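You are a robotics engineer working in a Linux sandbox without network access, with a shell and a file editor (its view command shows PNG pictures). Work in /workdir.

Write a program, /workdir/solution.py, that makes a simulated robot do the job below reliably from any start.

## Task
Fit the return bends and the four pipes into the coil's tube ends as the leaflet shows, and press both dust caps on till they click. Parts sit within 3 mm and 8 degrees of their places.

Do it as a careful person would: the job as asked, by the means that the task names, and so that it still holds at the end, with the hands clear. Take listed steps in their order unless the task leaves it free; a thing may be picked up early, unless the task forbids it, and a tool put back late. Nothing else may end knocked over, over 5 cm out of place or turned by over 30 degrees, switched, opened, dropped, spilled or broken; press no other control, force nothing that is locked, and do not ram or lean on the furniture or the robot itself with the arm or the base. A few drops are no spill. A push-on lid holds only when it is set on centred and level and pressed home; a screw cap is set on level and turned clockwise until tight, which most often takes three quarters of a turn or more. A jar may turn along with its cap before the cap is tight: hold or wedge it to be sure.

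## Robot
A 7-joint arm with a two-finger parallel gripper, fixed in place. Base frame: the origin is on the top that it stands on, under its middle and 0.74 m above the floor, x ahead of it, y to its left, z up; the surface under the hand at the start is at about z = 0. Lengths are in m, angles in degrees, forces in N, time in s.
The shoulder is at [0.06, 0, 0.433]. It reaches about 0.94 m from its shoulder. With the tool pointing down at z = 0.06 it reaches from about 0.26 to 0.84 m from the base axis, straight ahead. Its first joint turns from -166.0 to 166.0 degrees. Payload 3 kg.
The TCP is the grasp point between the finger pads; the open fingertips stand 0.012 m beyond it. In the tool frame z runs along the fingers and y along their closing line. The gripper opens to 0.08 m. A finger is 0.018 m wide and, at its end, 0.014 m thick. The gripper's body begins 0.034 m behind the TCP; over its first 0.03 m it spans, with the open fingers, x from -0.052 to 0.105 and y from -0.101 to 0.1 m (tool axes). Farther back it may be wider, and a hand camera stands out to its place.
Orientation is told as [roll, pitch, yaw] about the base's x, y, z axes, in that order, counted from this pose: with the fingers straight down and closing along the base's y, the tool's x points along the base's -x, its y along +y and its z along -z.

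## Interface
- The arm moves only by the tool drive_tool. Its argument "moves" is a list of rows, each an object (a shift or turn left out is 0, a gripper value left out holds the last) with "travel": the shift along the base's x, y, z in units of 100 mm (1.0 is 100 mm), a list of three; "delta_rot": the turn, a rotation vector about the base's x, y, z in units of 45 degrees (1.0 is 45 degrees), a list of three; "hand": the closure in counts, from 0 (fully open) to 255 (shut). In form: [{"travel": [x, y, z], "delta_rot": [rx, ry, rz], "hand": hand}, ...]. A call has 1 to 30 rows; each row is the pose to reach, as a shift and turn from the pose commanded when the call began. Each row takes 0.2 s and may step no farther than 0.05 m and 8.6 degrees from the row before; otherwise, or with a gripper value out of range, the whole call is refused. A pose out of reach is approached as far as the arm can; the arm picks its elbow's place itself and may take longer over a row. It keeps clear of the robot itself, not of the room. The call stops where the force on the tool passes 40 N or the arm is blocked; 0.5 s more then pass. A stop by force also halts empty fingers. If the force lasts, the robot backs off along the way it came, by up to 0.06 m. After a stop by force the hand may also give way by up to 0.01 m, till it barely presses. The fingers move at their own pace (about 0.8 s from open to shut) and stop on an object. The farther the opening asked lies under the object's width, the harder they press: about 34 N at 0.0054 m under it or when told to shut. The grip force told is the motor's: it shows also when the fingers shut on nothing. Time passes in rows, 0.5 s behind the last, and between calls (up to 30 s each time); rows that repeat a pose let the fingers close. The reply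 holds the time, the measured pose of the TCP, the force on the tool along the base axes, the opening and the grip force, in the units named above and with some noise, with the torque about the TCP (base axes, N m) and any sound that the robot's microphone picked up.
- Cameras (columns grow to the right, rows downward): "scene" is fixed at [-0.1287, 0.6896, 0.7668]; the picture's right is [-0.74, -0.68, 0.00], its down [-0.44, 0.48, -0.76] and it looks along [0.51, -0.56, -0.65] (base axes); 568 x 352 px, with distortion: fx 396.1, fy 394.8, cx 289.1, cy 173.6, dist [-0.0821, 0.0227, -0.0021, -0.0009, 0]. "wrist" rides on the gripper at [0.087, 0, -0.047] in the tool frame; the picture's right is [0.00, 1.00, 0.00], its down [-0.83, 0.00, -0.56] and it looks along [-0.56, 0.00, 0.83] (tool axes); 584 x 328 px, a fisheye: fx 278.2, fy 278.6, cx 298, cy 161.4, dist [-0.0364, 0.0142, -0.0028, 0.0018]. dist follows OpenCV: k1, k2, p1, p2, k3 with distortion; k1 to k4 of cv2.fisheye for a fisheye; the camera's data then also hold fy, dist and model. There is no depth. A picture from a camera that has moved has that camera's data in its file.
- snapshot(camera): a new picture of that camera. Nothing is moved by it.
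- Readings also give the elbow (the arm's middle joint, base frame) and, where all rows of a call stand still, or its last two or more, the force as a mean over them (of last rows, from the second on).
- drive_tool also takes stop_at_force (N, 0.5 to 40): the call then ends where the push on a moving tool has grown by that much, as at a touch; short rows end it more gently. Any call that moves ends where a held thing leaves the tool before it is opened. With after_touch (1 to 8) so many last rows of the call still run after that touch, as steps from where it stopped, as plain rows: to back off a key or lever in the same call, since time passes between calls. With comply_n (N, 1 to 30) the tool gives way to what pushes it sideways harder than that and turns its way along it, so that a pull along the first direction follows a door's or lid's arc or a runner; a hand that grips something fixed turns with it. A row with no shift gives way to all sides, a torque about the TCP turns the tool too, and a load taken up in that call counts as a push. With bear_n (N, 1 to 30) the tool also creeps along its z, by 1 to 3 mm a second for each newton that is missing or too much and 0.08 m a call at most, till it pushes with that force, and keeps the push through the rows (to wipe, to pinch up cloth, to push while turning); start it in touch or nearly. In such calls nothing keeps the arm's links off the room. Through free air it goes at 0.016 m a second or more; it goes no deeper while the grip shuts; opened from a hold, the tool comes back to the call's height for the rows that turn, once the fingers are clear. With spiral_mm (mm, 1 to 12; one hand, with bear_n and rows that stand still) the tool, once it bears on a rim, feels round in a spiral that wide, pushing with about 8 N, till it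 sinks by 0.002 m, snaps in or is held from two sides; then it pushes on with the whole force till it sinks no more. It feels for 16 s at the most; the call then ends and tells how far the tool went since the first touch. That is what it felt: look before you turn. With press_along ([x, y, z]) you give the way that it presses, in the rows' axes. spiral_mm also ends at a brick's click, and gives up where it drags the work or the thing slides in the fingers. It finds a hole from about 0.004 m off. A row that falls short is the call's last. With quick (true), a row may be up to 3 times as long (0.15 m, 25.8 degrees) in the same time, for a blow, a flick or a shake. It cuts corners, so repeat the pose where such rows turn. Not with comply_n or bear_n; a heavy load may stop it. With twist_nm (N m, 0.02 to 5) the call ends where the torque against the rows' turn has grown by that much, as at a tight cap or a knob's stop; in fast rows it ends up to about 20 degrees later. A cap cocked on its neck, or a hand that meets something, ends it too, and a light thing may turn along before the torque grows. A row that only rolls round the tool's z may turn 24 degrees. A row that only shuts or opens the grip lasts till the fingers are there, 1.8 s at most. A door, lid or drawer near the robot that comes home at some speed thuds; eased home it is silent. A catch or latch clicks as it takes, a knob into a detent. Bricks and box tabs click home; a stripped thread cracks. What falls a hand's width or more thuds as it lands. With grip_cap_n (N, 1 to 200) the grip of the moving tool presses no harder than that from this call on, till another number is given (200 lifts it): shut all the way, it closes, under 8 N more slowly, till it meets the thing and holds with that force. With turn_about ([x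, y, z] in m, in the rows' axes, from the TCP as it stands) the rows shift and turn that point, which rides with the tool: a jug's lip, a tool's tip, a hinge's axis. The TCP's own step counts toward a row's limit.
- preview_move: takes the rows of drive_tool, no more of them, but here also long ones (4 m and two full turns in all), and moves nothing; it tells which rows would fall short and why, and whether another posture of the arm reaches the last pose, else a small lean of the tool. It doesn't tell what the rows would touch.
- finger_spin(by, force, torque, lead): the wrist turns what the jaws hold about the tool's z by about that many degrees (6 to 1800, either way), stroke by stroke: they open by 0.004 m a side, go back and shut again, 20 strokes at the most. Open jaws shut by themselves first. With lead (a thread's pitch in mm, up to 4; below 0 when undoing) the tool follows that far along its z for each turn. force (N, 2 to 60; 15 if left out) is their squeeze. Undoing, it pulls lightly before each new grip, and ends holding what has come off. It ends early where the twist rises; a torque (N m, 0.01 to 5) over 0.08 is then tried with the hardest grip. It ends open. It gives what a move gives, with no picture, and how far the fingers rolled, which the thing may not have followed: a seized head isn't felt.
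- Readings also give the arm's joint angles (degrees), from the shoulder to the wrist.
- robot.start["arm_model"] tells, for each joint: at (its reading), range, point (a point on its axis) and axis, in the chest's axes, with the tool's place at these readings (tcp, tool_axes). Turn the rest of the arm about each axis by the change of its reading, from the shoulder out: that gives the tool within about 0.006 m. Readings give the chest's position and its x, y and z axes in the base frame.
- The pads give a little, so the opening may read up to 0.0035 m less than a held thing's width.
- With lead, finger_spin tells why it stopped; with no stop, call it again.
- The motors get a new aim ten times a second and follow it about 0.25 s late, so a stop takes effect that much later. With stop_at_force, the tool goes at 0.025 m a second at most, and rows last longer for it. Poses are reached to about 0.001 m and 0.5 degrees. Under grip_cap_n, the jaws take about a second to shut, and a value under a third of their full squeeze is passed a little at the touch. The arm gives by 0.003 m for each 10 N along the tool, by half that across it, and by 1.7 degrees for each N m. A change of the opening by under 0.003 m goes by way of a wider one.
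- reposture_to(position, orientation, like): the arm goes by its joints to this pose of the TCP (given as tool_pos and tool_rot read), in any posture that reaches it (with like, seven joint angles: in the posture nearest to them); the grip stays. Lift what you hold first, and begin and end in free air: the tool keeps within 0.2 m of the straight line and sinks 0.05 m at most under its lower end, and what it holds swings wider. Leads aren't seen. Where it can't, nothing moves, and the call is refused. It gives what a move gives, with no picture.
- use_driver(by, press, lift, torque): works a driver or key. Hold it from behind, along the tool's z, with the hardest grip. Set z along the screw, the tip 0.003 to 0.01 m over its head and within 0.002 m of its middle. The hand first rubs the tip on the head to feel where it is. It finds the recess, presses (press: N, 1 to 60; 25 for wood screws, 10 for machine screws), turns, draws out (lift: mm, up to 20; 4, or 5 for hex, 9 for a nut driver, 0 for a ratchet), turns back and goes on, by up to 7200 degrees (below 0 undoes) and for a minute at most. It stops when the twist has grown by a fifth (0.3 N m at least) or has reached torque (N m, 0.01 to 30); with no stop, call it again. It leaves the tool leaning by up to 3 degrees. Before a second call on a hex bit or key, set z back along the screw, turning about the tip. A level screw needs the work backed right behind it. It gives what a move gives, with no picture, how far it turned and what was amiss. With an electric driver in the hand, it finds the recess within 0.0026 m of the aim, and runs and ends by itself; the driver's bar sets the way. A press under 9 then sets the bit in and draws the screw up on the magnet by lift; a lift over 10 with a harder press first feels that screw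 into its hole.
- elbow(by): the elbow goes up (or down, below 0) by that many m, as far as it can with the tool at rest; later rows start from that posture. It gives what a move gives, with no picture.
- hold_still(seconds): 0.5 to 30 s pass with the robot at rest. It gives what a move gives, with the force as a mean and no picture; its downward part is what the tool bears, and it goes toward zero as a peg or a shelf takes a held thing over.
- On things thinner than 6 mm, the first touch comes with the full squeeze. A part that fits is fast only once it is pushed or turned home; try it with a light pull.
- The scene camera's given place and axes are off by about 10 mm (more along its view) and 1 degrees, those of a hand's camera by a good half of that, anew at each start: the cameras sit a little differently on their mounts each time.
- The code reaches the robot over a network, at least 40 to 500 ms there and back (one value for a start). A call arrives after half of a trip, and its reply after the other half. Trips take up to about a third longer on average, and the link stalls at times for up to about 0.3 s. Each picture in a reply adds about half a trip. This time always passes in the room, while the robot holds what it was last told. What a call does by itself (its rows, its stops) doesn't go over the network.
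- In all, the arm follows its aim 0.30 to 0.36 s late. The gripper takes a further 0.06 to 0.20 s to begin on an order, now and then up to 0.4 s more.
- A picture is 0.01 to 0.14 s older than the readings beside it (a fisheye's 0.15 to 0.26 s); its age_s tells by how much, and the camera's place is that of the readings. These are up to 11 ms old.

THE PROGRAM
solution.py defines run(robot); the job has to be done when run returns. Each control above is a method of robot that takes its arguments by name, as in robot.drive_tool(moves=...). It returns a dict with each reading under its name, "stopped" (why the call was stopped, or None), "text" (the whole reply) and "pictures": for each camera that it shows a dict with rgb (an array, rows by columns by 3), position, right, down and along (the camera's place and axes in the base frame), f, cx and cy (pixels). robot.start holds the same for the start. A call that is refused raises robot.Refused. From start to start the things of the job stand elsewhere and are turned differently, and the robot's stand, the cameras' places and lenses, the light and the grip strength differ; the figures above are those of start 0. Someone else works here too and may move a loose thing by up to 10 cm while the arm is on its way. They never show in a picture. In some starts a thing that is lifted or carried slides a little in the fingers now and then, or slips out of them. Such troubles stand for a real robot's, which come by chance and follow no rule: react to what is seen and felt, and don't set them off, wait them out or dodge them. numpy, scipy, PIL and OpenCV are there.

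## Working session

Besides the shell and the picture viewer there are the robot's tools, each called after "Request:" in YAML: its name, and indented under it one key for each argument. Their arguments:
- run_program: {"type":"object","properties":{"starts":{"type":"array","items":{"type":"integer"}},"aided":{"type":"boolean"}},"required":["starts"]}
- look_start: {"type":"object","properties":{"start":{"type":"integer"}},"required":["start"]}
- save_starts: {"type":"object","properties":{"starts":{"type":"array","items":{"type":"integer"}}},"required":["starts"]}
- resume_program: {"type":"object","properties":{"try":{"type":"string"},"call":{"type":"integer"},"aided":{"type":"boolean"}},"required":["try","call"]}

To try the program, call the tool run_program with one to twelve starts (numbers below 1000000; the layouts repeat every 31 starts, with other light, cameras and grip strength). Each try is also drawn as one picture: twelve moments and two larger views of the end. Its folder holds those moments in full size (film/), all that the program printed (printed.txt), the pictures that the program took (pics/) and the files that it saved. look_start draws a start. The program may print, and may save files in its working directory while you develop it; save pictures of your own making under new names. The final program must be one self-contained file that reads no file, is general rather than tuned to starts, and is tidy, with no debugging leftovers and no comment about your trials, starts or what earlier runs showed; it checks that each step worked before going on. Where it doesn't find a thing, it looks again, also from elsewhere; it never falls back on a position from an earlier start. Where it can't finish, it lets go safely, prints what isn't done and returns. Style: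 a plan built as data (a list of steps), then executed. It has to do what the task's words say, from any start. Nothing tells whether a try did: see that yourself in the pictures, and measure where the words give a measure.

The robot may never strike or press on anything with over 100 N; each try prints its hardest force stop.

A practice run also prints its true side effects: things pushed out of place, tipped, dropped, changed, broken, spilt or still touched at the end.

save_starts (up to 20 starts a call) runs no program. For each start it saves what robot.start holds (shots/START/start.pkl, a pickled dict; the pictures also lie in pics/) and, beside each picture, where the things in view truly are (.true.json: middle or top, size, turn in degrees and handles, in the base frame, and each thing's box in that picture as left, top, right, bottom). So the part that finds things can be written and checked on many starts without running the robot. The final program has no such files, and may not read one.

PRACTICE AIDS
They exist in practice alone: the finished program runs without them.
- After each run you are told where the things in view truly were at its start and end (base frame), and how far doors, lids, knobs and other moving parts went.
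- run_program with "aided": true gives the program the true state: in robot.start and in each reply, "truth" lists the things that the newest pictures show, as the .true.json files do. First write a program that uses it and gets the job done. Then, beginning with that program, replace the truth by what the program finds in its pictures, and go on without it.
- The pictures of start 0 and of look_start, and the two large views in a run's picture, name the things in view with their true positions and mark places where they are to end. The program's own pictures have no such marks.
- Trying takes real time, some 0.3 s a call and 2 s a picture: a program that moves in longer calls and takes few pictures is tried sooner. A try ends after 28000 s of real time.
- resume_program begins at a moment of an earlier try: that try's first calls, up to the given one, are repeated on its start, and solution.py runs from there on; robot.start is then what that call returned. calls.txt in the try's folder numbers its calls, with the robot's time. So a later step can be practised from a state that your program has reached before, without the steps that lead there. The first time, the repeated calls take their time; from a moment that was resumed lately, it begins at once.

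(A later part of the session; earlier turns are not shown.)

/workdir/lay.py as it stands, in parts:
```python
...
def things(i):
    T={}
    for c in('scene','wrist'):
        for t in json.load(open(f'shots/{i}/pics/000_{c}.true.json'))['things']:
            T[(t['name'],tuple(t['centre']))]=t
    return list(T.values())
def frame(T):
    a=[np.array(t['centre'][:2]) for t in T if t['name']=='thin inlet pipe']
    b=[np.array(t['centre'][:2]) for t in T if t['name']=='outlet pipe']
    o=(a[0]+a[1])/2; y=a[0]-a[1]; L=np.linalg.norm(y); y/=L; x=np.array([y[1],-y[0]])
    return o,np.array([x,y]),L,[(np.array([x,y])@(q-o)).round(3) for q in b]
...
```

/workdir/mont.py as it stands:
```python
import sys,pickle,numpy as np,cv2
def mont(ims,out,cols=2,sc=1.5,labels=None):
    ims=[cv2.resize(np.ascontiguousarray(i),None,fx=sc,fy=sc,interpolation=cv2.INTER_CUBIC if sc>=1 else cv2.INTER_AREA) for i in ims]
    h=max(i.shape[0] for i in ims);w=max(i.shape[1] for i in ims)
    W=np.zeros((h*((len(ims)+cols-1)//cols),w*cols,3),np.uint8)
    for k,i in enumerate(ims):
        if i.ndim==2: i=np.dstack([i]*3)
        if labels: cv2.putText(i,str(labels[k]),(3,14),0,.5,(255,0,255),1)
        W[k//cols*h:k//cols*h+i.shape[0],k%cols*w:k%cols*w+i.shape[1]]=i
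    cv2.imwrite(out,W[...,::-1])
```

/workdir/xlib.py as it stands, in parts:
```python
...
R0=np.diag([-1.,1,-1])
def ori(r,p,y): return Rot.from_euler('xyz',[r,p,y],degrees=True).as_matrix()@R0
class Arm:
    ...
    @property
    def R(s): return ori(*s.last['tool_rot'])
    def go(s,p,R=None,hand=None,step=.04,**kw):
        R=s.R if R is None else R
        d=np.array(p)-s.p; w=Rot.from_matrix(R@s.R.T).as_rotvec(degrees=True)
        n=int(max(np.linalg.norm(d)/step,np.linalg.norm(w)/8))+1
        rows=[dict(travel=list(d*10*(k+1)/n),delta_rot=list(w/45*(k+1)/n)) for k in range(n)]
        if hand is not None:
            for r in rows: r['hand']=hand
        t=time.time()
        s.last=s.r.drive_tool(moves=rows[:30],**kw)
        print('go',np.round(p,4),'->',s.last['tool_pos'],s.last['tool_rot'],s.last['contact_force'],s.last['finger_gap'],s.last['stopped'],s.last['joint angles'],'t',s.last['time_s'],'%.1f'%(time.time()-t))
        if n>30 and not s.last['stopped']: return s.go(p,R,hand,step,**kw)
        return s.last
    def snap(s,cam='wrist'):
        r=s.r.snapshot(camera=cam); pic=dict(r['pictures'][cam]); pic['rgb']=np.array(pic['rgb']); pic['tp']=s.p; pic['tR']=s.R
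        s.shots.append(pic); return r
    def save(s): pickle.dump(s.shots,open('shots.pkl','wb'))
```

View /workdir/pics/a.png

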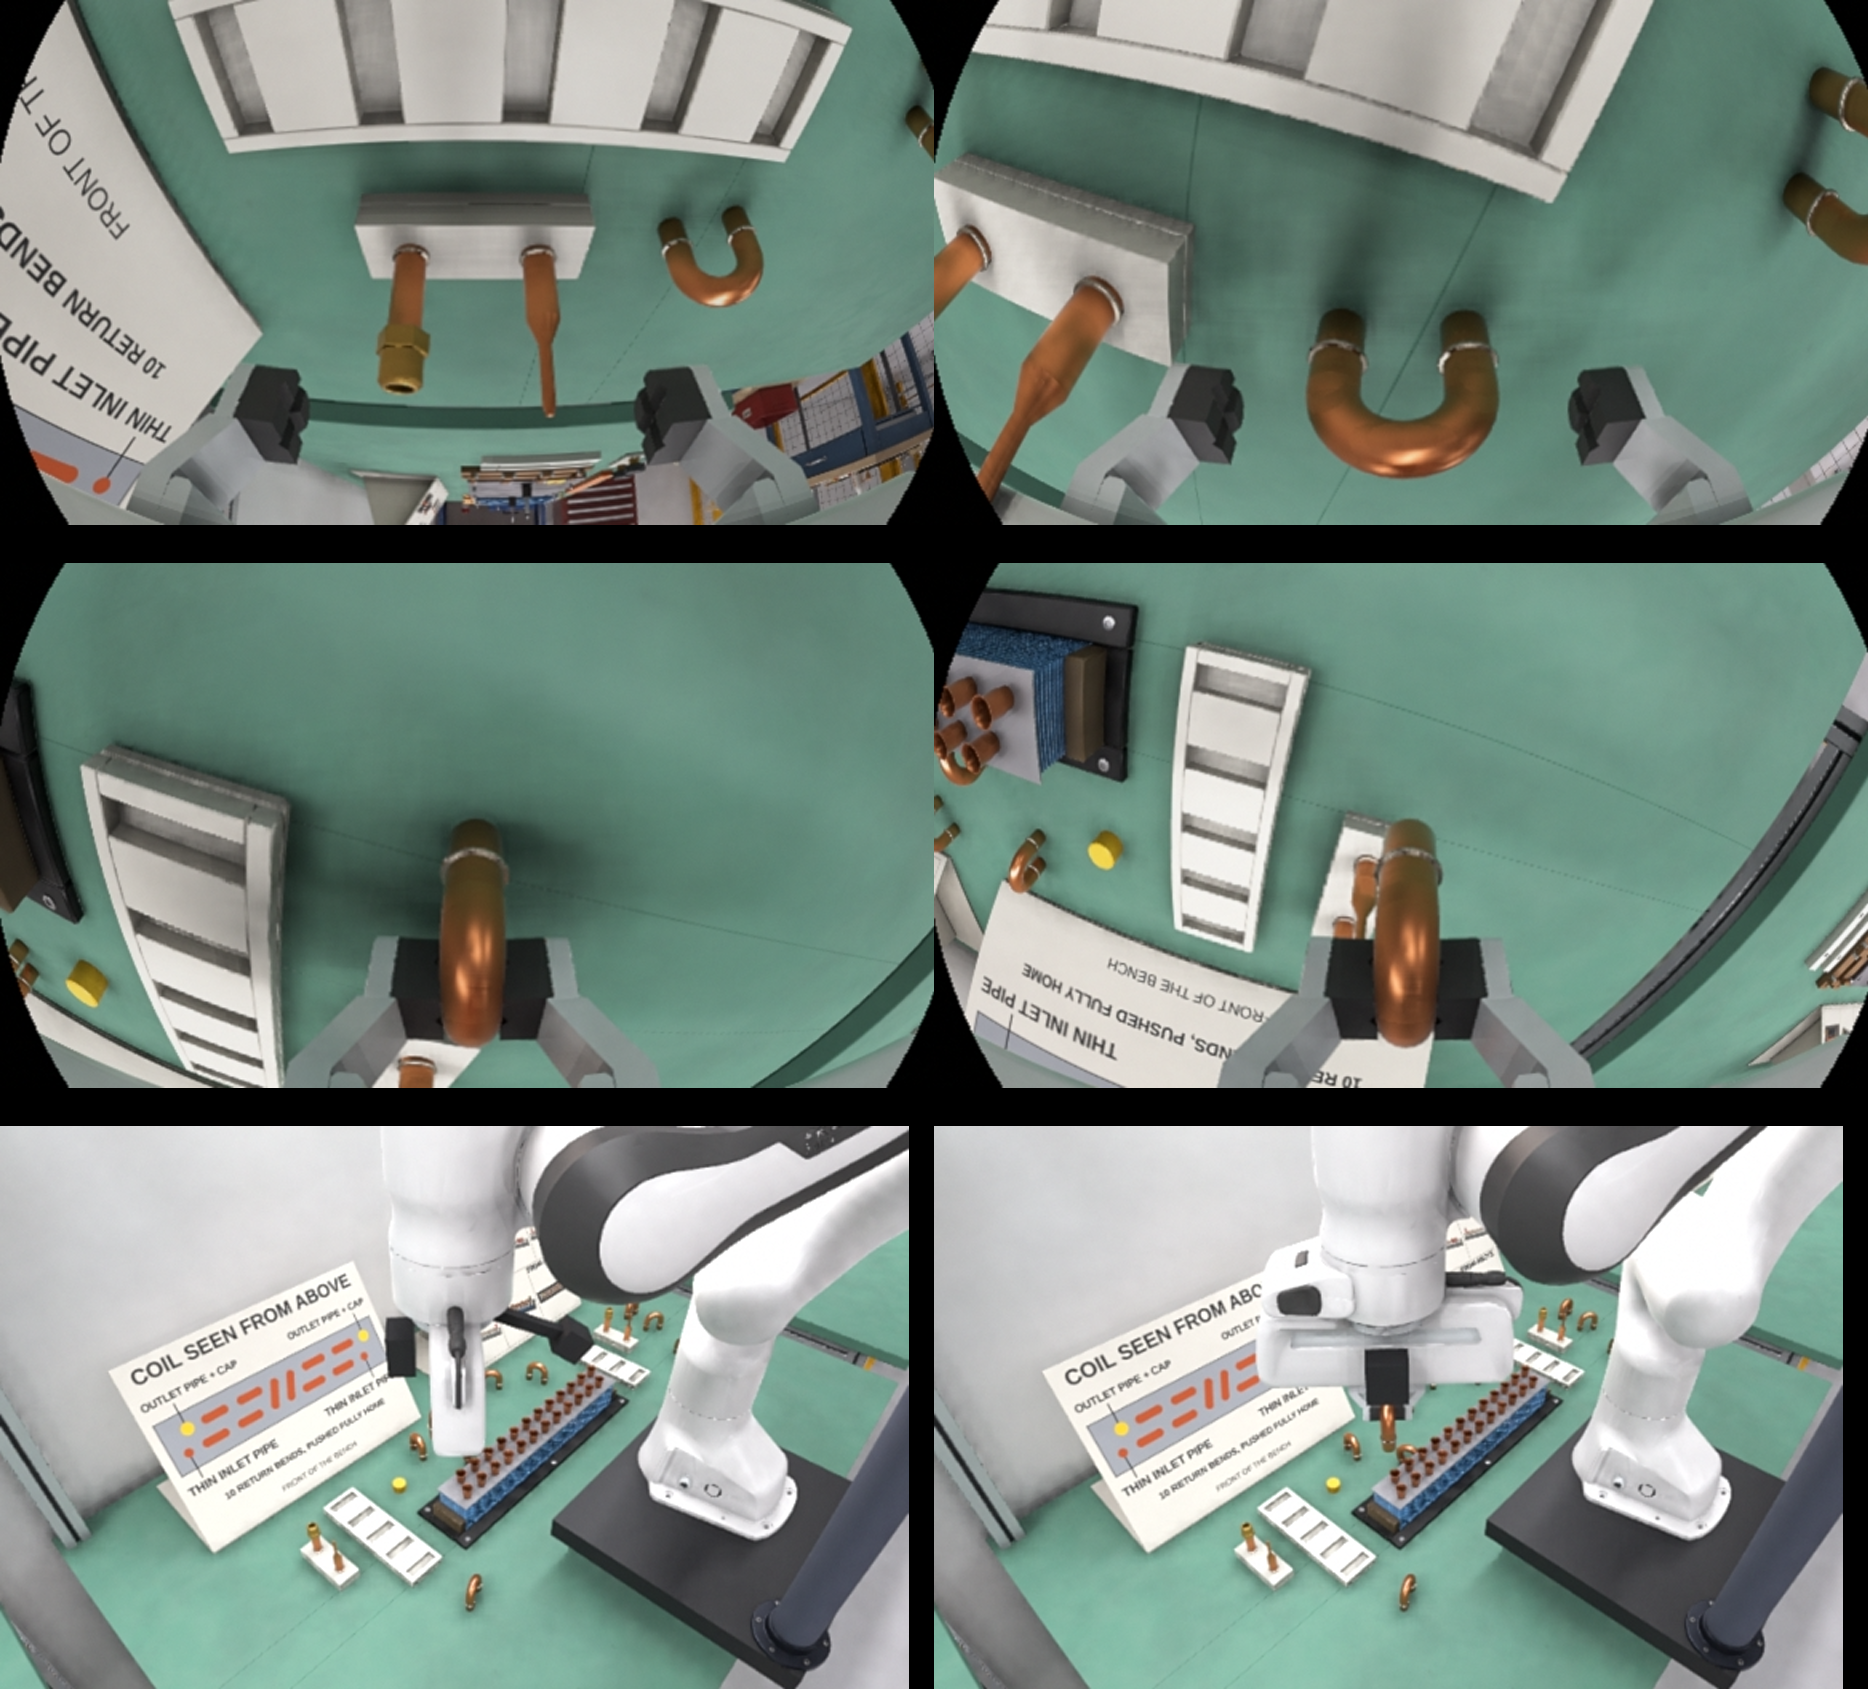

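```bash
cd /workdir
cat > cam.py <<'E'
import numpy as np, cv2, pickle
from scipy.spatial.transform import Rotation as Rot
from scipy.optimize import least_squares
def campose(s,he=np.zeros(6)):
    C=np.array([s['right'],s['down'],s['along']]).T; u,_,vt=np.linalg.svd(C); C=u@vt
    return np.array(s['position'])+C@he[:3], C@Rot.from_rotvec(he[3:]).as_matrix()
def proj(s,P,he=np.zeros(6)):
    o,C=campose(s,he); q=(np.atleast_2d(P)-o)@C; k=s['dist']
    if s['model']=='fisheye':
        r=np.hypot(q[:,0],q[:,1]); t=np.arctan2(r,q[:,2]); d=t*(1+k[0]*t**2+k[1]*t**4+k[2]*t**6+k[3]*t**8)/r
        return np.c_[s['f']*q[:,0]*d+s['cx'],s['fy']*q[:,1]*d+s['cy']]
    K=np.array([[s['f'],0,s['cx']],[0,s['fy'],s['cy']],[0,0,1]])
    return cv2.projectPoints(q,np.zeros(3),np.zeros(3),K,np.array(k,float))[0][:,0]
def ray(s,uv,he=np.zeros(6)):
    o,C=campose(s,he); K=np.array([[s['f'],0,s['cx']],[0,s['fy'],s['cy']],[0,0,1]]); uv=np.array(uv,float).reshape(-1,1,2)
    n=(cv2.fisheye.undistortPoints if s['model']=='fisheye' else cv2.undistortPoints)(uv,K,np.array(s['dist'],float))[:,0]
    d=np.c_[n,np.ones(len(n))]@C.T
    return o,d/np.linalg.norm(d,axis=1)[:,None]
def onz(s,uv,z,he=np.zeros(6)):
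    o,d=ray(s,uv,he); return o+d*((z-o[2])/d[:,2])[:,None]
E
cat > m1.py <<'E'
from cam import *
np.set_printoptions(precision=4,suppress=True)
S=pickle.load(open('runs/003_start0/shots.pkl','rb'))
obs=[]
def add(i,off,row,ks,pts):
    for k,p in zip(ks,pts): obs.append((i,row,k,(np.array(p)-off+.5)/1.6-.5))
add(7,[934,0],0,range(5),[(1257,137),(1379,131),(1504,133),(1615,141),(1702,152)])
add(7,[934,0],1,range(5),[(1223,229),(1325,227),(1438,227),(1547,228),(1640,229)])
add(9,[0,525],0,range(11,0,-1),[(670,667),(559,659),(435,657),(317,662),(221,672)])
add(9,[0,525],1,range(11,0,-1),[(604,751),(495,751),(383,751),(282,752)])
add(10,[934,525],0,range(11,0,-1),[(1256,690),(1272,779),(1286,849)])
add(10,[934,525],1,range(11,0,-1),[(1351,736),(1357,818),(1363,882)])
add(6,[0,0],1,range(12),[(213,44),(250,35),(292,28),(337,21),(386,17),(438,15),(490,15),(542,17),(592,21),(639,27),(682,34),(722,42)])
def f(x):
    return np.concatenate([proj(S[i],[x[0]+(r-.5)*x[3],x[1]+(k-5.5)*x[4]-(r-.5)*x[5],x[2]],x[6:])[0]-p for i,r,k,p in obs])
r=least_squares(f,[.29,.05,.07,.028,.032,.016,0,0,0,0,0,0]);print(r.x,np.std(r.fun))
he=r.x[6:]
for s in (S[7],S[10],S[14]):
    o,C=campose(s); print(s['tR'].T@(o-s['tp']),(s['tR'].T@C).ravel())
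# pedestal plate corners in the scene picture
s=S[25]; print(onz(s,(np.array([(552,1522),(812,1680),(870,1440),(790,1415),(635,1415)])-[0,1126])/1.6,.1))
for i,pts,off in((9,[(57,1207),(65,1250),(188,1216),(153,1183)],(0,1056)),(22,[(948,1171),(1060,1184),(1062,1145)],(568,1056)),(10,[(832,1210),(921,1234),(970,1180)],(568,1056)),(2,[(1557,173),(1675,166),(1622,104)],(1136,0))):
    s=pickle.load(open(f'shots/{i}/start.pkl','rb'))['pictures']['scene']; print(onz(s,np.array(pts)-off,.1))
for i in range(0,31,3):
    s=pickle.load(open(f'shots/{i}/start.pkl','rb'));w=s['pictures']['wrist']; print(w['f'],w['fy'],w['cx'],w['cy'],w['dist'],w['position']-s['tool_pos'],w['along'],w['age_s'])
from mont import mont
mont([S[7]['rgb'][40:170,160:400],S[10]['rgb'][60:190,160:400],S[18]['rgb'][180:310,180:420],S[14]['rgb'][140:270,200:440]],'pics/a.png',2,3.6)
E
python3 m1.py
```

```text
[ 0.3003  0.0492  0.1408  0.0278  0.0318  0.016   0.0014  0.0459 -0.0561
 -0.0086  0.003  -0.0073] 0.33484320119190536
[ 0.0863 -0.0007 -0.0465] [-0.0025 -0.8269 -0.5624  1.     -0.0026 -0.0007 -0.0009 -0.5624  0.8269]
[ 0.0858  0.0003 -0.0466] [ 0.001  -0.8279 -0.5609  1.      0.0007  0.0008 -0.0002 -0.5609  0.8279]
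[ 0.0883 -0.0005 -0.0471] [-0.002  -0.8263 -0.5633  1.     -0.0021 -0.0005 -0.0007 -0.5633  0.8263]
[[ 0.1473  0.2121  0.1   ]
 [-0.2018  0.1999  0.1   ]
 [-0.1306 -0.2538  0.1   ]
 [-0.0108 -0.2256  0.1   ]
 [ 0.1786 -0.0532  0.1   ]]
[[-0.2065  0.0938  0.1   ]
 [-0.2018 -0.1322  0.1   ]
 [ 0.126  -0.1548  0.1   ]
 [ 0.0841  0.0771  0.1   ]]
[[ 0.1989 -0.1222  0.1   ]
 [ 0.133   0.2061  0.1   ]
 [-0.1417  0.215   0.1   ]]
[[-0.1031 -0.2184  0.1   ]
 [ 0.1587 -0.1148  0.1   ]
 [ 0.1433  0.2201  0.1   ]]
[[ 0.1921  0.1914  0.1   ]
 [-0.2046  0.1989  0.1   ]
 [-0.2189 -0.1564  0.1   ]]
278.2 278.6 298.0 161.4 [-0.0364  0.0142 -0.0028  0.0018] [-0.0861 -0.001   0.0464] [ 0.5629  0.0012 -0.8265] 0.188
278.2 278.6 298.0 161.4 [-0.0364  0.0142 -0.0028  0.0018] [-0.0845  0.      0.0471] [ 0.5626 -0.0001 -0.8268] 0.237
278.2 278.6 298.0 161.4 [-0.0364  0.0142 -0.0028  0.0018] [-0.0859 -0.0011  0.0473] [ 0.5618  0.0007 -0.8273] 0.224
278.2 278.6 298.0 161.4 [-0.0364  0.0142 -0.0028  0.0018] [-0.0849  0.0006  0.0473] [ 0.5631  0.0016 -0.8264] 0.2
278.2 278.6 298.0 161.4 [-0.0364  0.0142 -0.0028  0.0018] [-0.0846  0.0002  0.0473] [ 0.5627  0.0002 -0.8266] 0.218
278.2 278.6 298.0 161.4 [-0.0364  0.0142 -0.0028  0.0018] [-0.085  0.     0.047] [ 0.5622  0.0005 -0.827 ] 0.183
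278.2 278.6 298.0 161.4 [-0.0364  0.0142 -0.0028  0.0018] [-0.0871  0.0003  0.0471] [ 0.5628  0.0022 -0.8267] 0.204
278.2 278.6 298.0 161.4 [-0.0364  0.0142 -0.0028  0.0018] [-0.0846  0.0006  0.0471] [ 0.5638 -0.0007 -0.826 ] 0.215
278.2 278.6 298.0 161.4 [-0.0364  0.0142 -0.0028  0.0018] [-0.0865  0.0004  0.0473] [ 0.5619  0.0004 -0.8272] 0.181
278.2 278.6 298.0 161.4 [-0.0364  0.0142 -0.0028  0.0018] [-0.0858  0.0012  0.0473] [ 0.5618  0.0001 -0.8273] 0.235
278.2 278.6 298.0 161.4 [-0.0364  0.0142 -0.0028  0.0018] [-0.0861 -0.0013  0.0472] [ 0.5618  0.0002 -0.8272] 0.206
```

View /workdir/pics/a.png

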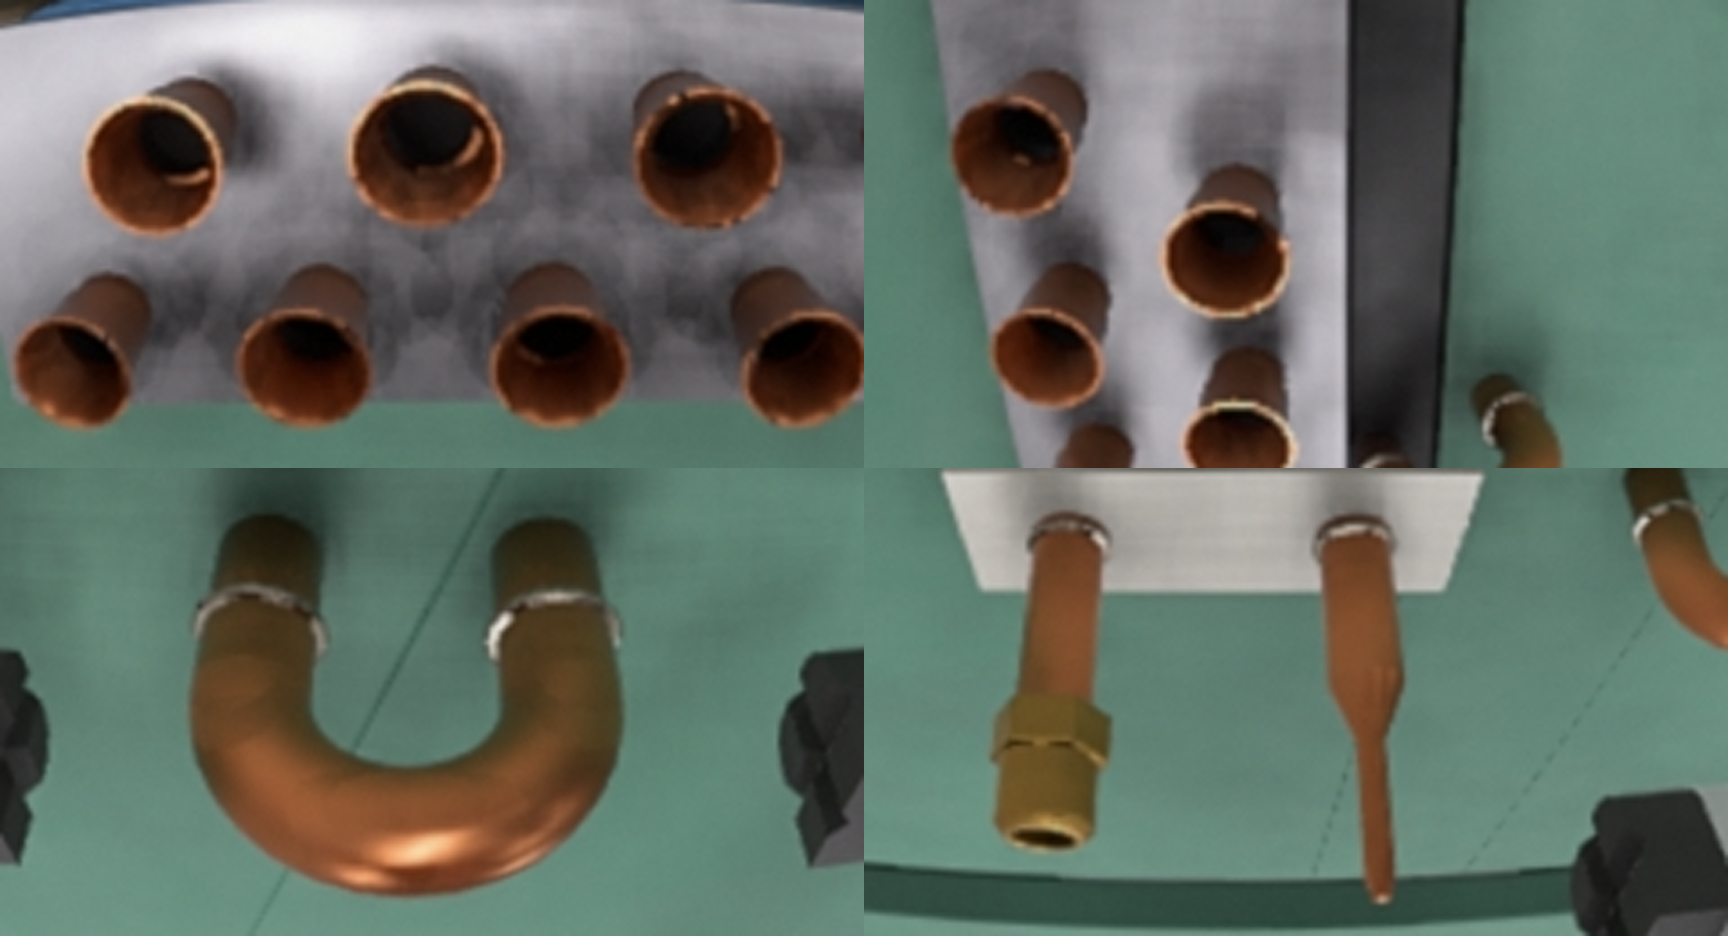

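```bash
cd /workdir; cat xlib.py > solution.py; cat >> solution.py <<'E'
def run(robot):
    a=Arm(robot)
    def look(t,yaw,pitch,roll,d,ang=25):
        R=Rot.from_euler('z',yaw,degrees=True).as_matrix()@ori(roll,pitch,0)
        v=np.array([-np.sin(np.radians(ang)),0,np.cos(np.radians(ang))])
        p=np.array(t)-R@(np.array([.087,0,-.047])+v*d)
        try:
            t0=time.time()
            a.last=robot.reposture_to(position=list(p),orientation=list(Rot.from_matrix(R@R0.T).as_euler('xyz',degrees=True)),like=[np.degrees(np.arctan2(p[1],p[0]-.06)),0,0,150,0,30,float(np.clip(-yaw,-200,110))])
            print('rep',p.round(4),a.last['tool_pos'],a.last['tool_rot'],a.last['joint angles'],a.last['stopped'],a.last['time_s'],'%.1f'%(time.time()-t0))
        except robot.Refused as e:
            print('refused',p,e); return
        for k in range(2):
            a.last=robot.hold_still(seconds=.5); print('    ',a.last['tool_pos'],a.last['tool_rot'],end='')
        t0=time.time();a.snap(); s=a.shots[-1]; print('  cam',(a.R.T@(s['position']-a.p)).round(4),'%.1f'%(time.time()-t0))
    a.go([.42,.1,.3])
    for t,yaw,pitch,roll,d in [((.3,.05,.075),0,0,0,.2),((.3,.15,.075),0,0,0,.15),((.3,-.05,.075),0,0,0,.15),((.3,.05,.075),0,20,0,.17),((.3,.1,.075),0,10,25,.17),((.3,0,.075),0,10,-25,.17),
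        ((.3,-.05,.075),-70,0,0,.15),((.3,-.05,.075),-70,-25,0,.15),((.3,.15,.075),90,0,0,.15),((.3,.15,.075),90,-25,0,.15),((.3,.15,.075),90,25,0,.15),((.3,.2,.075),140,0,0,.15),((.3,.2,.075),180,-20,0,.15),((.3,.15,.075),0,0,0,.11)]:
        look(t,yaw,pitch,roll,d)
    for k in range(3):
        a.go(a.p+[0,0,0]); a.snap(); s=a.shots[-1]; print('  cam',s['position'],(a.R.T@(s['position']-a.p)).round(4))
    for d in (.003,.003,.003,.003,-.003,-.003,-.003,-.003,0,0,0):
        r=robot.drive_tool(moves=[dict(travel=[d,d,d])]); print(d,r['tool_pos'],r['tool_rot'])
    a.save()
E
```

```text
(no output)
```

Request:
run_program:
  starts: [0]

```text
start 0: the program ran to its end; ended at 108 s after 74 calls; force stops 0; side effects: none; picture: runs/004_start0/film.png
truly, at the start (base frame, m): thin inlet pipe middle [0.35, 0.43, 0.044], turned -90.0 degrees; outlet pipe middle [0.4, 0.43, 0.039], turned -90.0 degrees; thin inlet pipe middle [0.35, -0.33, 0.044], turned -90.0 degrees; outlet pipe middle [0.4, -0.33, 0.039], turned -90.0 degrees; return bend middle [0.445, 0.182, 0.022], turned 167.0 degrees; return bend middle [0.248, -0.372, 0.022], turned -41.0 degrees; return bend middle [0.272, 0.425, 0.022], turned 19.0 degrees; return bend middle [0.418, -0.113, 0.022], turned 14.0 degrees; return bend middle [0.186, 0.33, 0.022], turned -67.0 degrees; return bend middle [0.34, -0.427, 0.022], turned 51.0 degrees; return bend middle [0.457, 0.044, 0.022], turned 36.0 degrees; return bend middle [0.469, -0.036, 0.022], turned -138.0 degrees; return bend middle [0.355, 0.139, 0.027], turned 21.0 degrees; return bend middle [0.404, -0.442, 0.022], turned -96.0 degrees; dust cap middle [0.41, 0.259, 0.008], turned -19.0 degrees; circuit chart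 middle [0.607, 0.324, 0.133], turned -92.0 degrees
truly, at the end (base frame, m): thin inlet pipe middle [0.35, 0.43, 0.044], turned -90.0 degrees; outlet pipe middle [0.4, 0.43, 0.039], turned -90.0 degrees; thin inlet pipe middle [0.35, -0.33, 0.044], turned -90.0 degrees; outlet pipe middle [0.4, -0.33, 0.039], turned -90.0 degrees; return bend middle [0.445, 0.182, 0.022], turned 167.0 degrees; return bend middle [0.248, -0.372, 0.022], turned -41.0 degrees; return bend middle [0.272, 0.425, 0.022], turned 19.0 degrees; return bend middle [0.418, -0.113, 0.022], turned 14.0 degrees; return bend middle [0.186, 0.33, 0.022], turned -67.0 degrees; return bend middle [0.34, -0.427, 0.022], turned 51.0 degrees; return bend middle [0.457, 0.044, 0.022], turned 36.0 degrees; return bend middle [0.469, -0.036, 0.022], turned -138.0 degrees; return bend middle [0.355, 0.139, 0.027], turned 21.0 degrees; return bend middle [0.404, -0.442, 0.022], turned -96.0 degrees; dust cap middle [0.41, 0.259, 0.008], turned -19.0 degrees; circuit chart middle [0.607, 0.324, 0.133], turned -92.0 degrees
.3032, 0.1326, 0.1441] [1.6, -14.7, 90.1] [-27.1, 16.9, 26.1, 170.8, -61.7, -8.3, -30.9] the arm was blocked (arm near the robot's body); the commanded pose is now the measured one 64.8 1.4
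     [0.3033, 0.1329, 0.1442] [1.6, -14.6, 90.2]     [0.3033, 0.1329, 0.1442] [1.6, -14.6, 90.2]  cam [ 0.088  -0.0005 -0.0467] 1.6
rep [0.3    0.209  0.1456] [0.2999, 0.2093, 0.1454] [-0.1, 24.9, 90.0] [83.7, 14.0, -34.5, 157.0, -16.3, 31.4, -26.0] None 71.6 1.8
     [0.2999, 0.2091, 0.1453] [-0.1, 24.9, 90.0]     [0.2999, 0.2091, 0.1453] [-0.1, 24.9, 90.0]  cam [ 0.0879 -0.0006 -0.0462] 1.2
rep [0.2819 0.2152 0.1639] [0.2815, 0.2155, 0.1641] [0.1, 0.0, 139.8] [59.3, 3.0, -13.2, 170.9, 6.7, 6.3, -100.3] None 77.1 1.2
     [0.2814, 0.2155, 0.1639] [0.2, 0.0, 139.8]     [0.2814, 0.2155, 0.164] [0.1, 0.0, 139.8]  cam [ 0.0884  0.0003 -0.0466] 1.7
rep [0.3082 0.2    0.1667] [0.3084, 0.2003, 0.1668] [0.1, -20.1, 179.8] [24.1, 6.2, 11.5, 158.6, 18.9, 33.3, -161.6] None 82.2 1.1
     [0.3083, 0.2003, 0.1667] [0.2, -20.1, 179.8]     [0.3084, 0.2003, 0.1667] [0.2, -20.1, 179.8]  cam [ 0.0875  0.001  -0.0466] 2.0
rep [0.3405 0.15   0.1277] [0.3406, 0.1499, 0.1273] [-0.1, 0.1, 0.1] [36.0, 14.3, 0.0, 165.9, 29.6, 0.0, 6.3] None 89.8 2.2
     [0.3406, 0.1499, 0.1273] [-0.1, 0.2, 0.1]     [0.3406, 0.1499, 0.1273] [-0.1, 0.2, 0.1]  cam [ 0.0864 -0.0009 -0.0465] 1.2
go [0.3406 0.1499 0.1273] -> [0.3406, 0.1499, 0.1273] [-0.1, 0.2, 0.1] [0.0, 0.2, 0.4] 0.0799 None [35.9, 14.3, 0.1, 165.9, 29.6, 0.0, 6.3] t 93.5 0.5
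  cam [0.2544 0.1489 0.1741] [ 0.0864 -0.0009 -0.0465]
go [0.3406 0.1499 0.1273] -> [0.3406, 0.1499, 0.1273] [-0.1, 0.2, 0.1] [-1.1, -0.1, 0.2] 0.0799 None [35.9, 14.3, 0.1, 165.9, 29.6, 0.0, 6.3] t 94.8 0.6
  cam [0.2544 0.1489 0.1741] [ 0.0864 -0.0009 -0.0465]
go [0.3406 0.1499 0.1273] -> [0.3406, 0.1499, 0.1273] [-0.1, 0.2, 0.1] [-0.3, 0.0, 0.6] 0.0799 None [35.9, 14.3, 0.1, 165.9, 29.6, 0.0, 6.3] t 96.2 0.5
  cam [0.2544 0.1489 0.1741] [ 0.0864 -0.0009 -0.0465]
0.003 [0.3406, 0.1499, 0.1273] [-0.1, 0.2, 0.1]
0.003 [0.3412, 0.1511, 0.1285] [-0.1, 0.2, 0.1]
0.003 [0.3412, 0.151, 0.1285] [-0.1, 0.2, 0.1]
0.003 [0.3421, 0.1516, 0.1293] [-0.1, 0.1, 0.1]
-0.003 [0.3419, 0.1514, 0.1291] [-0.1, 0.2, 0.1]
-0.003 [0.3411, 0.1506, 0.1281] [-0.1, 0.2, 0.1]
-0.003 [0.3411, 0.1507, 0.1283] [-0.1, 0.2, 0.1]
-0.003 [0.3402, 0.1499, 0.1283] [-0.1, 0.1, 0.1]
0 [0.3402, 0.1499, 0.1282] [-0.1, 0.2, 0.1]
0 [0.3402, 0.1499, 0.1282] [-0.1, 0.2, 0.1]
0 [0.3402, 0.1499, 0.1282] [-0.1, 0.2, 0.1]
```

```bash
cd /workdir; d=$(ls -d runs/* | tail -1); echo $d; cut -c1-260 $d/printed.txt
```

```text
runs/004_start0
go [0.42 0.1  0.3 ] -> [0.42, 0.1001, 0.2991] [0.1, -0.1, 0.0] [0.5, 0.0, 1.2] 0.0799 None [17.8, -17.3, -2.5, 159.6, -1.1, 37.6, 16.3] t 1.6 0.7
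rep [0.3025 0.05   0.2093] [0.3023, 0.0506, 0.2094] [0.1, -0.2, 0.1] [-60.7, 21.5, 85.8, 157.9, 131.4, -29.2, -110.7] None 5.7 1.8
     [0.3025, 0.0506, 0.2093] [0.1, -0.2, 0.1]     [0.3025, 0.0506, 0.2093] [0.1, -0.2, 0.1]  cam [ 0.0863 -0.0011 -0.0467] 1.5
rep [0.3236 0.15   0.1639] [0.3234, 0.15, 0.1637] [0.1, 0.1, 0.0] [50.3, 2.7, -17.8, 171.8, 9.7, 5.6, 22.9] None 12.6 2.1
     [0.3236, 0.15, 0.1637] [0.1, 0.1, 0.0]     [0.3236, 0.15, 0.1637] [0.1, 0.1, 0.0]  cam [ 0.0865 -0.0009 -0.0466] 1.2
rep [ 0.3236 -0.05    0.1639] [0.3238, -0.0501, 0.1642] [0.1, -0.2, 0.0] [-80.1, -50.9, 100.4, 169.5, 91.9, 49.8, -66.6] None 19.9 2.1
     [0.3239, -0.05, 0.1642] [0.1, -0.2, 0.0]     [0.3239, -0.05, 0.1642] [0.1, -0.2, 0.0]  cam [ 0.086  -0.0011 -0.0465] 1.3
rep [0.3509 0.05   0.1704] [0.3509, 0.0502, 0.1701] [0.1, 20.0, -0.1] [16.7, 3.6, -7.6, 161.2, 6.5, 35.2, 3.3] None 26.6 1.8
     [0.351, 0.0502, 0.1703] [0.1, 20.0, -0.1]     [0.351, 0.0502, 0.1702] [0.1, 20.0, -0.1]  cam [ 0.0865 -0.0012 -0.0464] 1.4
rep [0.3318 0.0547 0.1679] [0.3322, 0.0546, 0.1674] [25.0, 9.9, 0.0] [11.7, 1.1, -6.1, 166.9, 55.8, 31.9, -45.3] None 31.5 0.9
     [0.3323, 0.0547, 0.1674] [24.9, 9.9, 0.1]     [0.3323, 0.0547, 0.1674] [24.9, 9.9, 0.1]  cam [ 0.0864 -0.0009 -0.047 ] 1.6
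rep [0.3318 0.0453 0.1679] [0.3321, 0.0454, 0.1679] [-24.7, 10.1, 0.1] [20.4, 2.3, -4.5, 164.6, -37.6, 35.8, 48.6] None 37.3 1.4
     [0.332, 0.0453, 0.1679] [-24.7, 10.1, 0.1]     [0.332, 0.0453, 0.1679] [-24.7, 10.1, 0.1]  cam [ 0.0864 -0.0009 -0.0459] 1.6
rep [ 0.3081 -0.0722  0.1639] [0.308, -0.0721, 0.1638] [0.1, 0.2, -70.1] [-89.1, -28.6, 99.3, 171.3, 83.3, 28.6, -0.9] None 44.1 1.8
     [0.3081, -0.072, 0.1639] [0.1, 0.2, -70.0]     [0.3081, -0.072, 0.1639] [0.1, 0.2, -70.0]  cam [ 0.0858  0.0001 -0.0463] 1.4
rep [ 0.2945 -0.0348  0.1656] [0.2947, -0.0344, 0.1657] [0.0, -24.9, -70.1] [97.1, 30.3, -51.0, 172.3, 101.0, 1.3, 16.8] None 53.1 2.7
     [0.2947, -0.0343, 0.1657] [0.1, -24.9, -70.1]     [0.2947, -0.0343, 0.1657] [0.1, -24.9, -70.1]  cam [ 0.0856  0.0001 -0.0461] 1.7
rep [0.3    0.1736 0.1639] [0.3001, 0.1742, 0.1638] [-0.2, 0.0, 89.9] [45.9, 1.9, -9.3, 173.2, 1.8, 4.7, -55.1] None 59.1 1.4
     [0.3, 0.1741, 0.1638] [-0.2, 0.0, 89.8]     [0.3, 0.1741, 0.1638] [-0.2, 0.0, 89.8]  cam [ 0.0879 -0.0005 -0.0465] 1.6
rep [0.3    0.1338 0.1656] [0.3032, 0.1326, 0.1441] [1.6, -14.7, 90.1] [-27.1, 16.9, 26.1, 170.8, -61.7, -8.3, -30.9] the arm was blocked (arm near the robot's body); the commanded pose is now the measured one 64.8 1.4
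     [0.3033, 0.1329, 0.1442] [1.6, -14.6, 90.2]     [0.3033, 0.1329, 0.1442] [1.6, -14.6, 90.2]  cam [ 0.088  -0.0005 -0.0467] 1.6
rep [0.3    0.209  0.1456] [0.2999, 0.2093, 0.1454] [-0.1, 24.9, 90.0] [83.7, 14.0, -34.5, 157.0, -16.3, 31.4, -26.0] None 71.6 1.8
     [0.2999, 0.2091, 0.1453] [-0.1, 24.9, 90.0]     [0.2999, 0.2091, 0.1453] [-0.1, 24.9, 90.0]  cam [ 0.0879 -0.0006 -0.0462] 1.2
rep [0.2819 0.2152 0.1639] [0.2815, 0.2155, 0.1641] [0.1, 0.0, 139.8] [59.3, 3.0, -13.2, 170.9, 6.7, 6.3, -100.3] None 77.1 1.2
     [0.2814, 0.2155, 0.1639] [0.2, 0.0, 139.8]     [0.2814, 0.2155, 0.164] [0.1, 0.0, 139.8]  cam [ 0.0884  0.0003 -0.0466] 1.7
rep [0.3082 0.2    0.1667] [0.3084, 0.2003, 0.1668] [0.1, -20.1, 179.8] [24.1, 6.2, 11.5, 158.6, 18.9, 33.3, -161.6] None 82.2 1.1
     [0.3083, 0.2003, 0.1667] [0.2, -20.1, 179.8]     [0.3084, 0.2003, 0.1667] [0.2, -20.1, 179.8]  cam [ 0.0875  0.001  -0.0466] 2.0
rep [0.3405 0.15   0.1277] [0.3406, 0.1499, 0.1273] [-0.1, 0.1, 0.1] [36.0, 14.3, 0.0, 165.9, 29.6, 0.0, 6.3] None 89.8 2.2
     [0.3406, 0.1499, 0.1273] [-0.1, 0.2, 0.1]     [0.3406, 0.1499, 0.1273] [-0.1, 0.2, 0.1]  cam [ 0.0864 -0.0009 -0.0465] 1.2
go [0.3406 0.1499 0.1273] -> [0.3406, 0.1499, 0.1273] [-0.1, 0.2, 0.1] [0.0, 0.2, 0.4] 0.0799 None [35.9, 14.3, 0.1, 165.9, 29.6, 0.0, 6.3] t 93.5 0.5
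  cam [0.2544 0.1489 0.1741] [ 0.0864 -0.0009 -0.0465]
go [0.3406 0.1499 0.1273] -> [0.3406, 0.1499, 0.1273] [-0.1, 0.2, 0.1] [-1.1, -0.1, 0.2] 0.0799 None [35.9, 14.3, 0.1, 165.9, 29.6, 0.0, 6.3] t 94.8 0.6
  cam [0.2544 0.1489 0.1741] [ 0.0864 -0.0009 -0.0465]
go [0.3406 0.1499 0.1273] -> [0.3406, 0.1499, 0.1273] [-0.1, 0.2, 0.1] [-0.3, 0.0, 0.6] 0.0799 None [35.9, 14.3, 0.1, 165.9, 29.6, 0.0, 6.3] t 96.2 0.5
  cam [0.2544 0.1489 0.1741] [ 0.0864 -0.0009 -0.0465]
0.003 [0.3406, 0.1499, 0.1273] [-0.1, 0.2, 0.1]
0.003 [0.3412, 0.1511, 0.1285] [-0.1, 0.2, 0.1]
0.003 [0.3412, 0.151, 0.1285] [-0.1, 0.2, 0.1]
0.003 [0.3421, 0.1516, 0.1293] [-0.1, 0.1, 0.1]
-0.003 [0.3419, 0.1514, 0.1291] [-0.1, 0.2, 0.1]
-0.003 [0.3411, 0.1506, 0.1281] [-0.1, 0.2, 0.1]
-0.003 [0.3411, 0.1507, 0.1283] [-0.1, 0.2, 0.1]
-0.003 [0.3402, 0.1499, 0.1283] [-0.1, 0.1, 0.1]
0 [0.3402, 0.1499, 0.1282] [-0.1, 0.2, 0.1]
0 [0.3402, 0.1499, 0.1282] [-0.1, 0.2, 0.1]
0 [0.3402, 0.1499, 0.1282] [-0.1, 0.2, 0.1]
```

```bash
cd /workdir
cat > m2.py <<'E'
from cam import *
from mont import mont
from lay import *
def rect(s,z,x0,x1,y0,y1,res,he=np.zeros(6),o=np.zeros(2),R=np.eye(2),grid=.1):
    X,Y=np.meshgrid(np.arange(x1,x0,-res),np.arange(y1,y0,-res),indexing='ij')
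    P=np.c_[np.c_[X.ravel(),Y.ravel()]@R+o,np.full(X.size,z)]
    uv=proj(s,P,he).reshape(*X.shape,2).astype(np.float32)
    im=cv2.remap(s['rgb'],uv,None,cv2.INTER_CUBIC)
    if grid:
      m=(np.abs((X+grid/2)%grid-grid/2)<res/2)|(np.abs((Y+grid/2)%grid-grid/2)<res/2)
      im[m]=im[m]*.6+np.array([100,0,100])
    return im
if __name__=='__main__':
  ims=[]
  L=(0,2,9,10,22,15,16,20)
  for i in L:
    s=pickle.load(open(f'shots/{i}/start.pkl','rb'))['pictures']['scene']
    ims.append(rect(s,.1,-.3,.3,-.3,.3,.0015))
  mont(ims,'pics/a.png',4,1,L)
E
python3 m2.py
```

```text
(no output)
```

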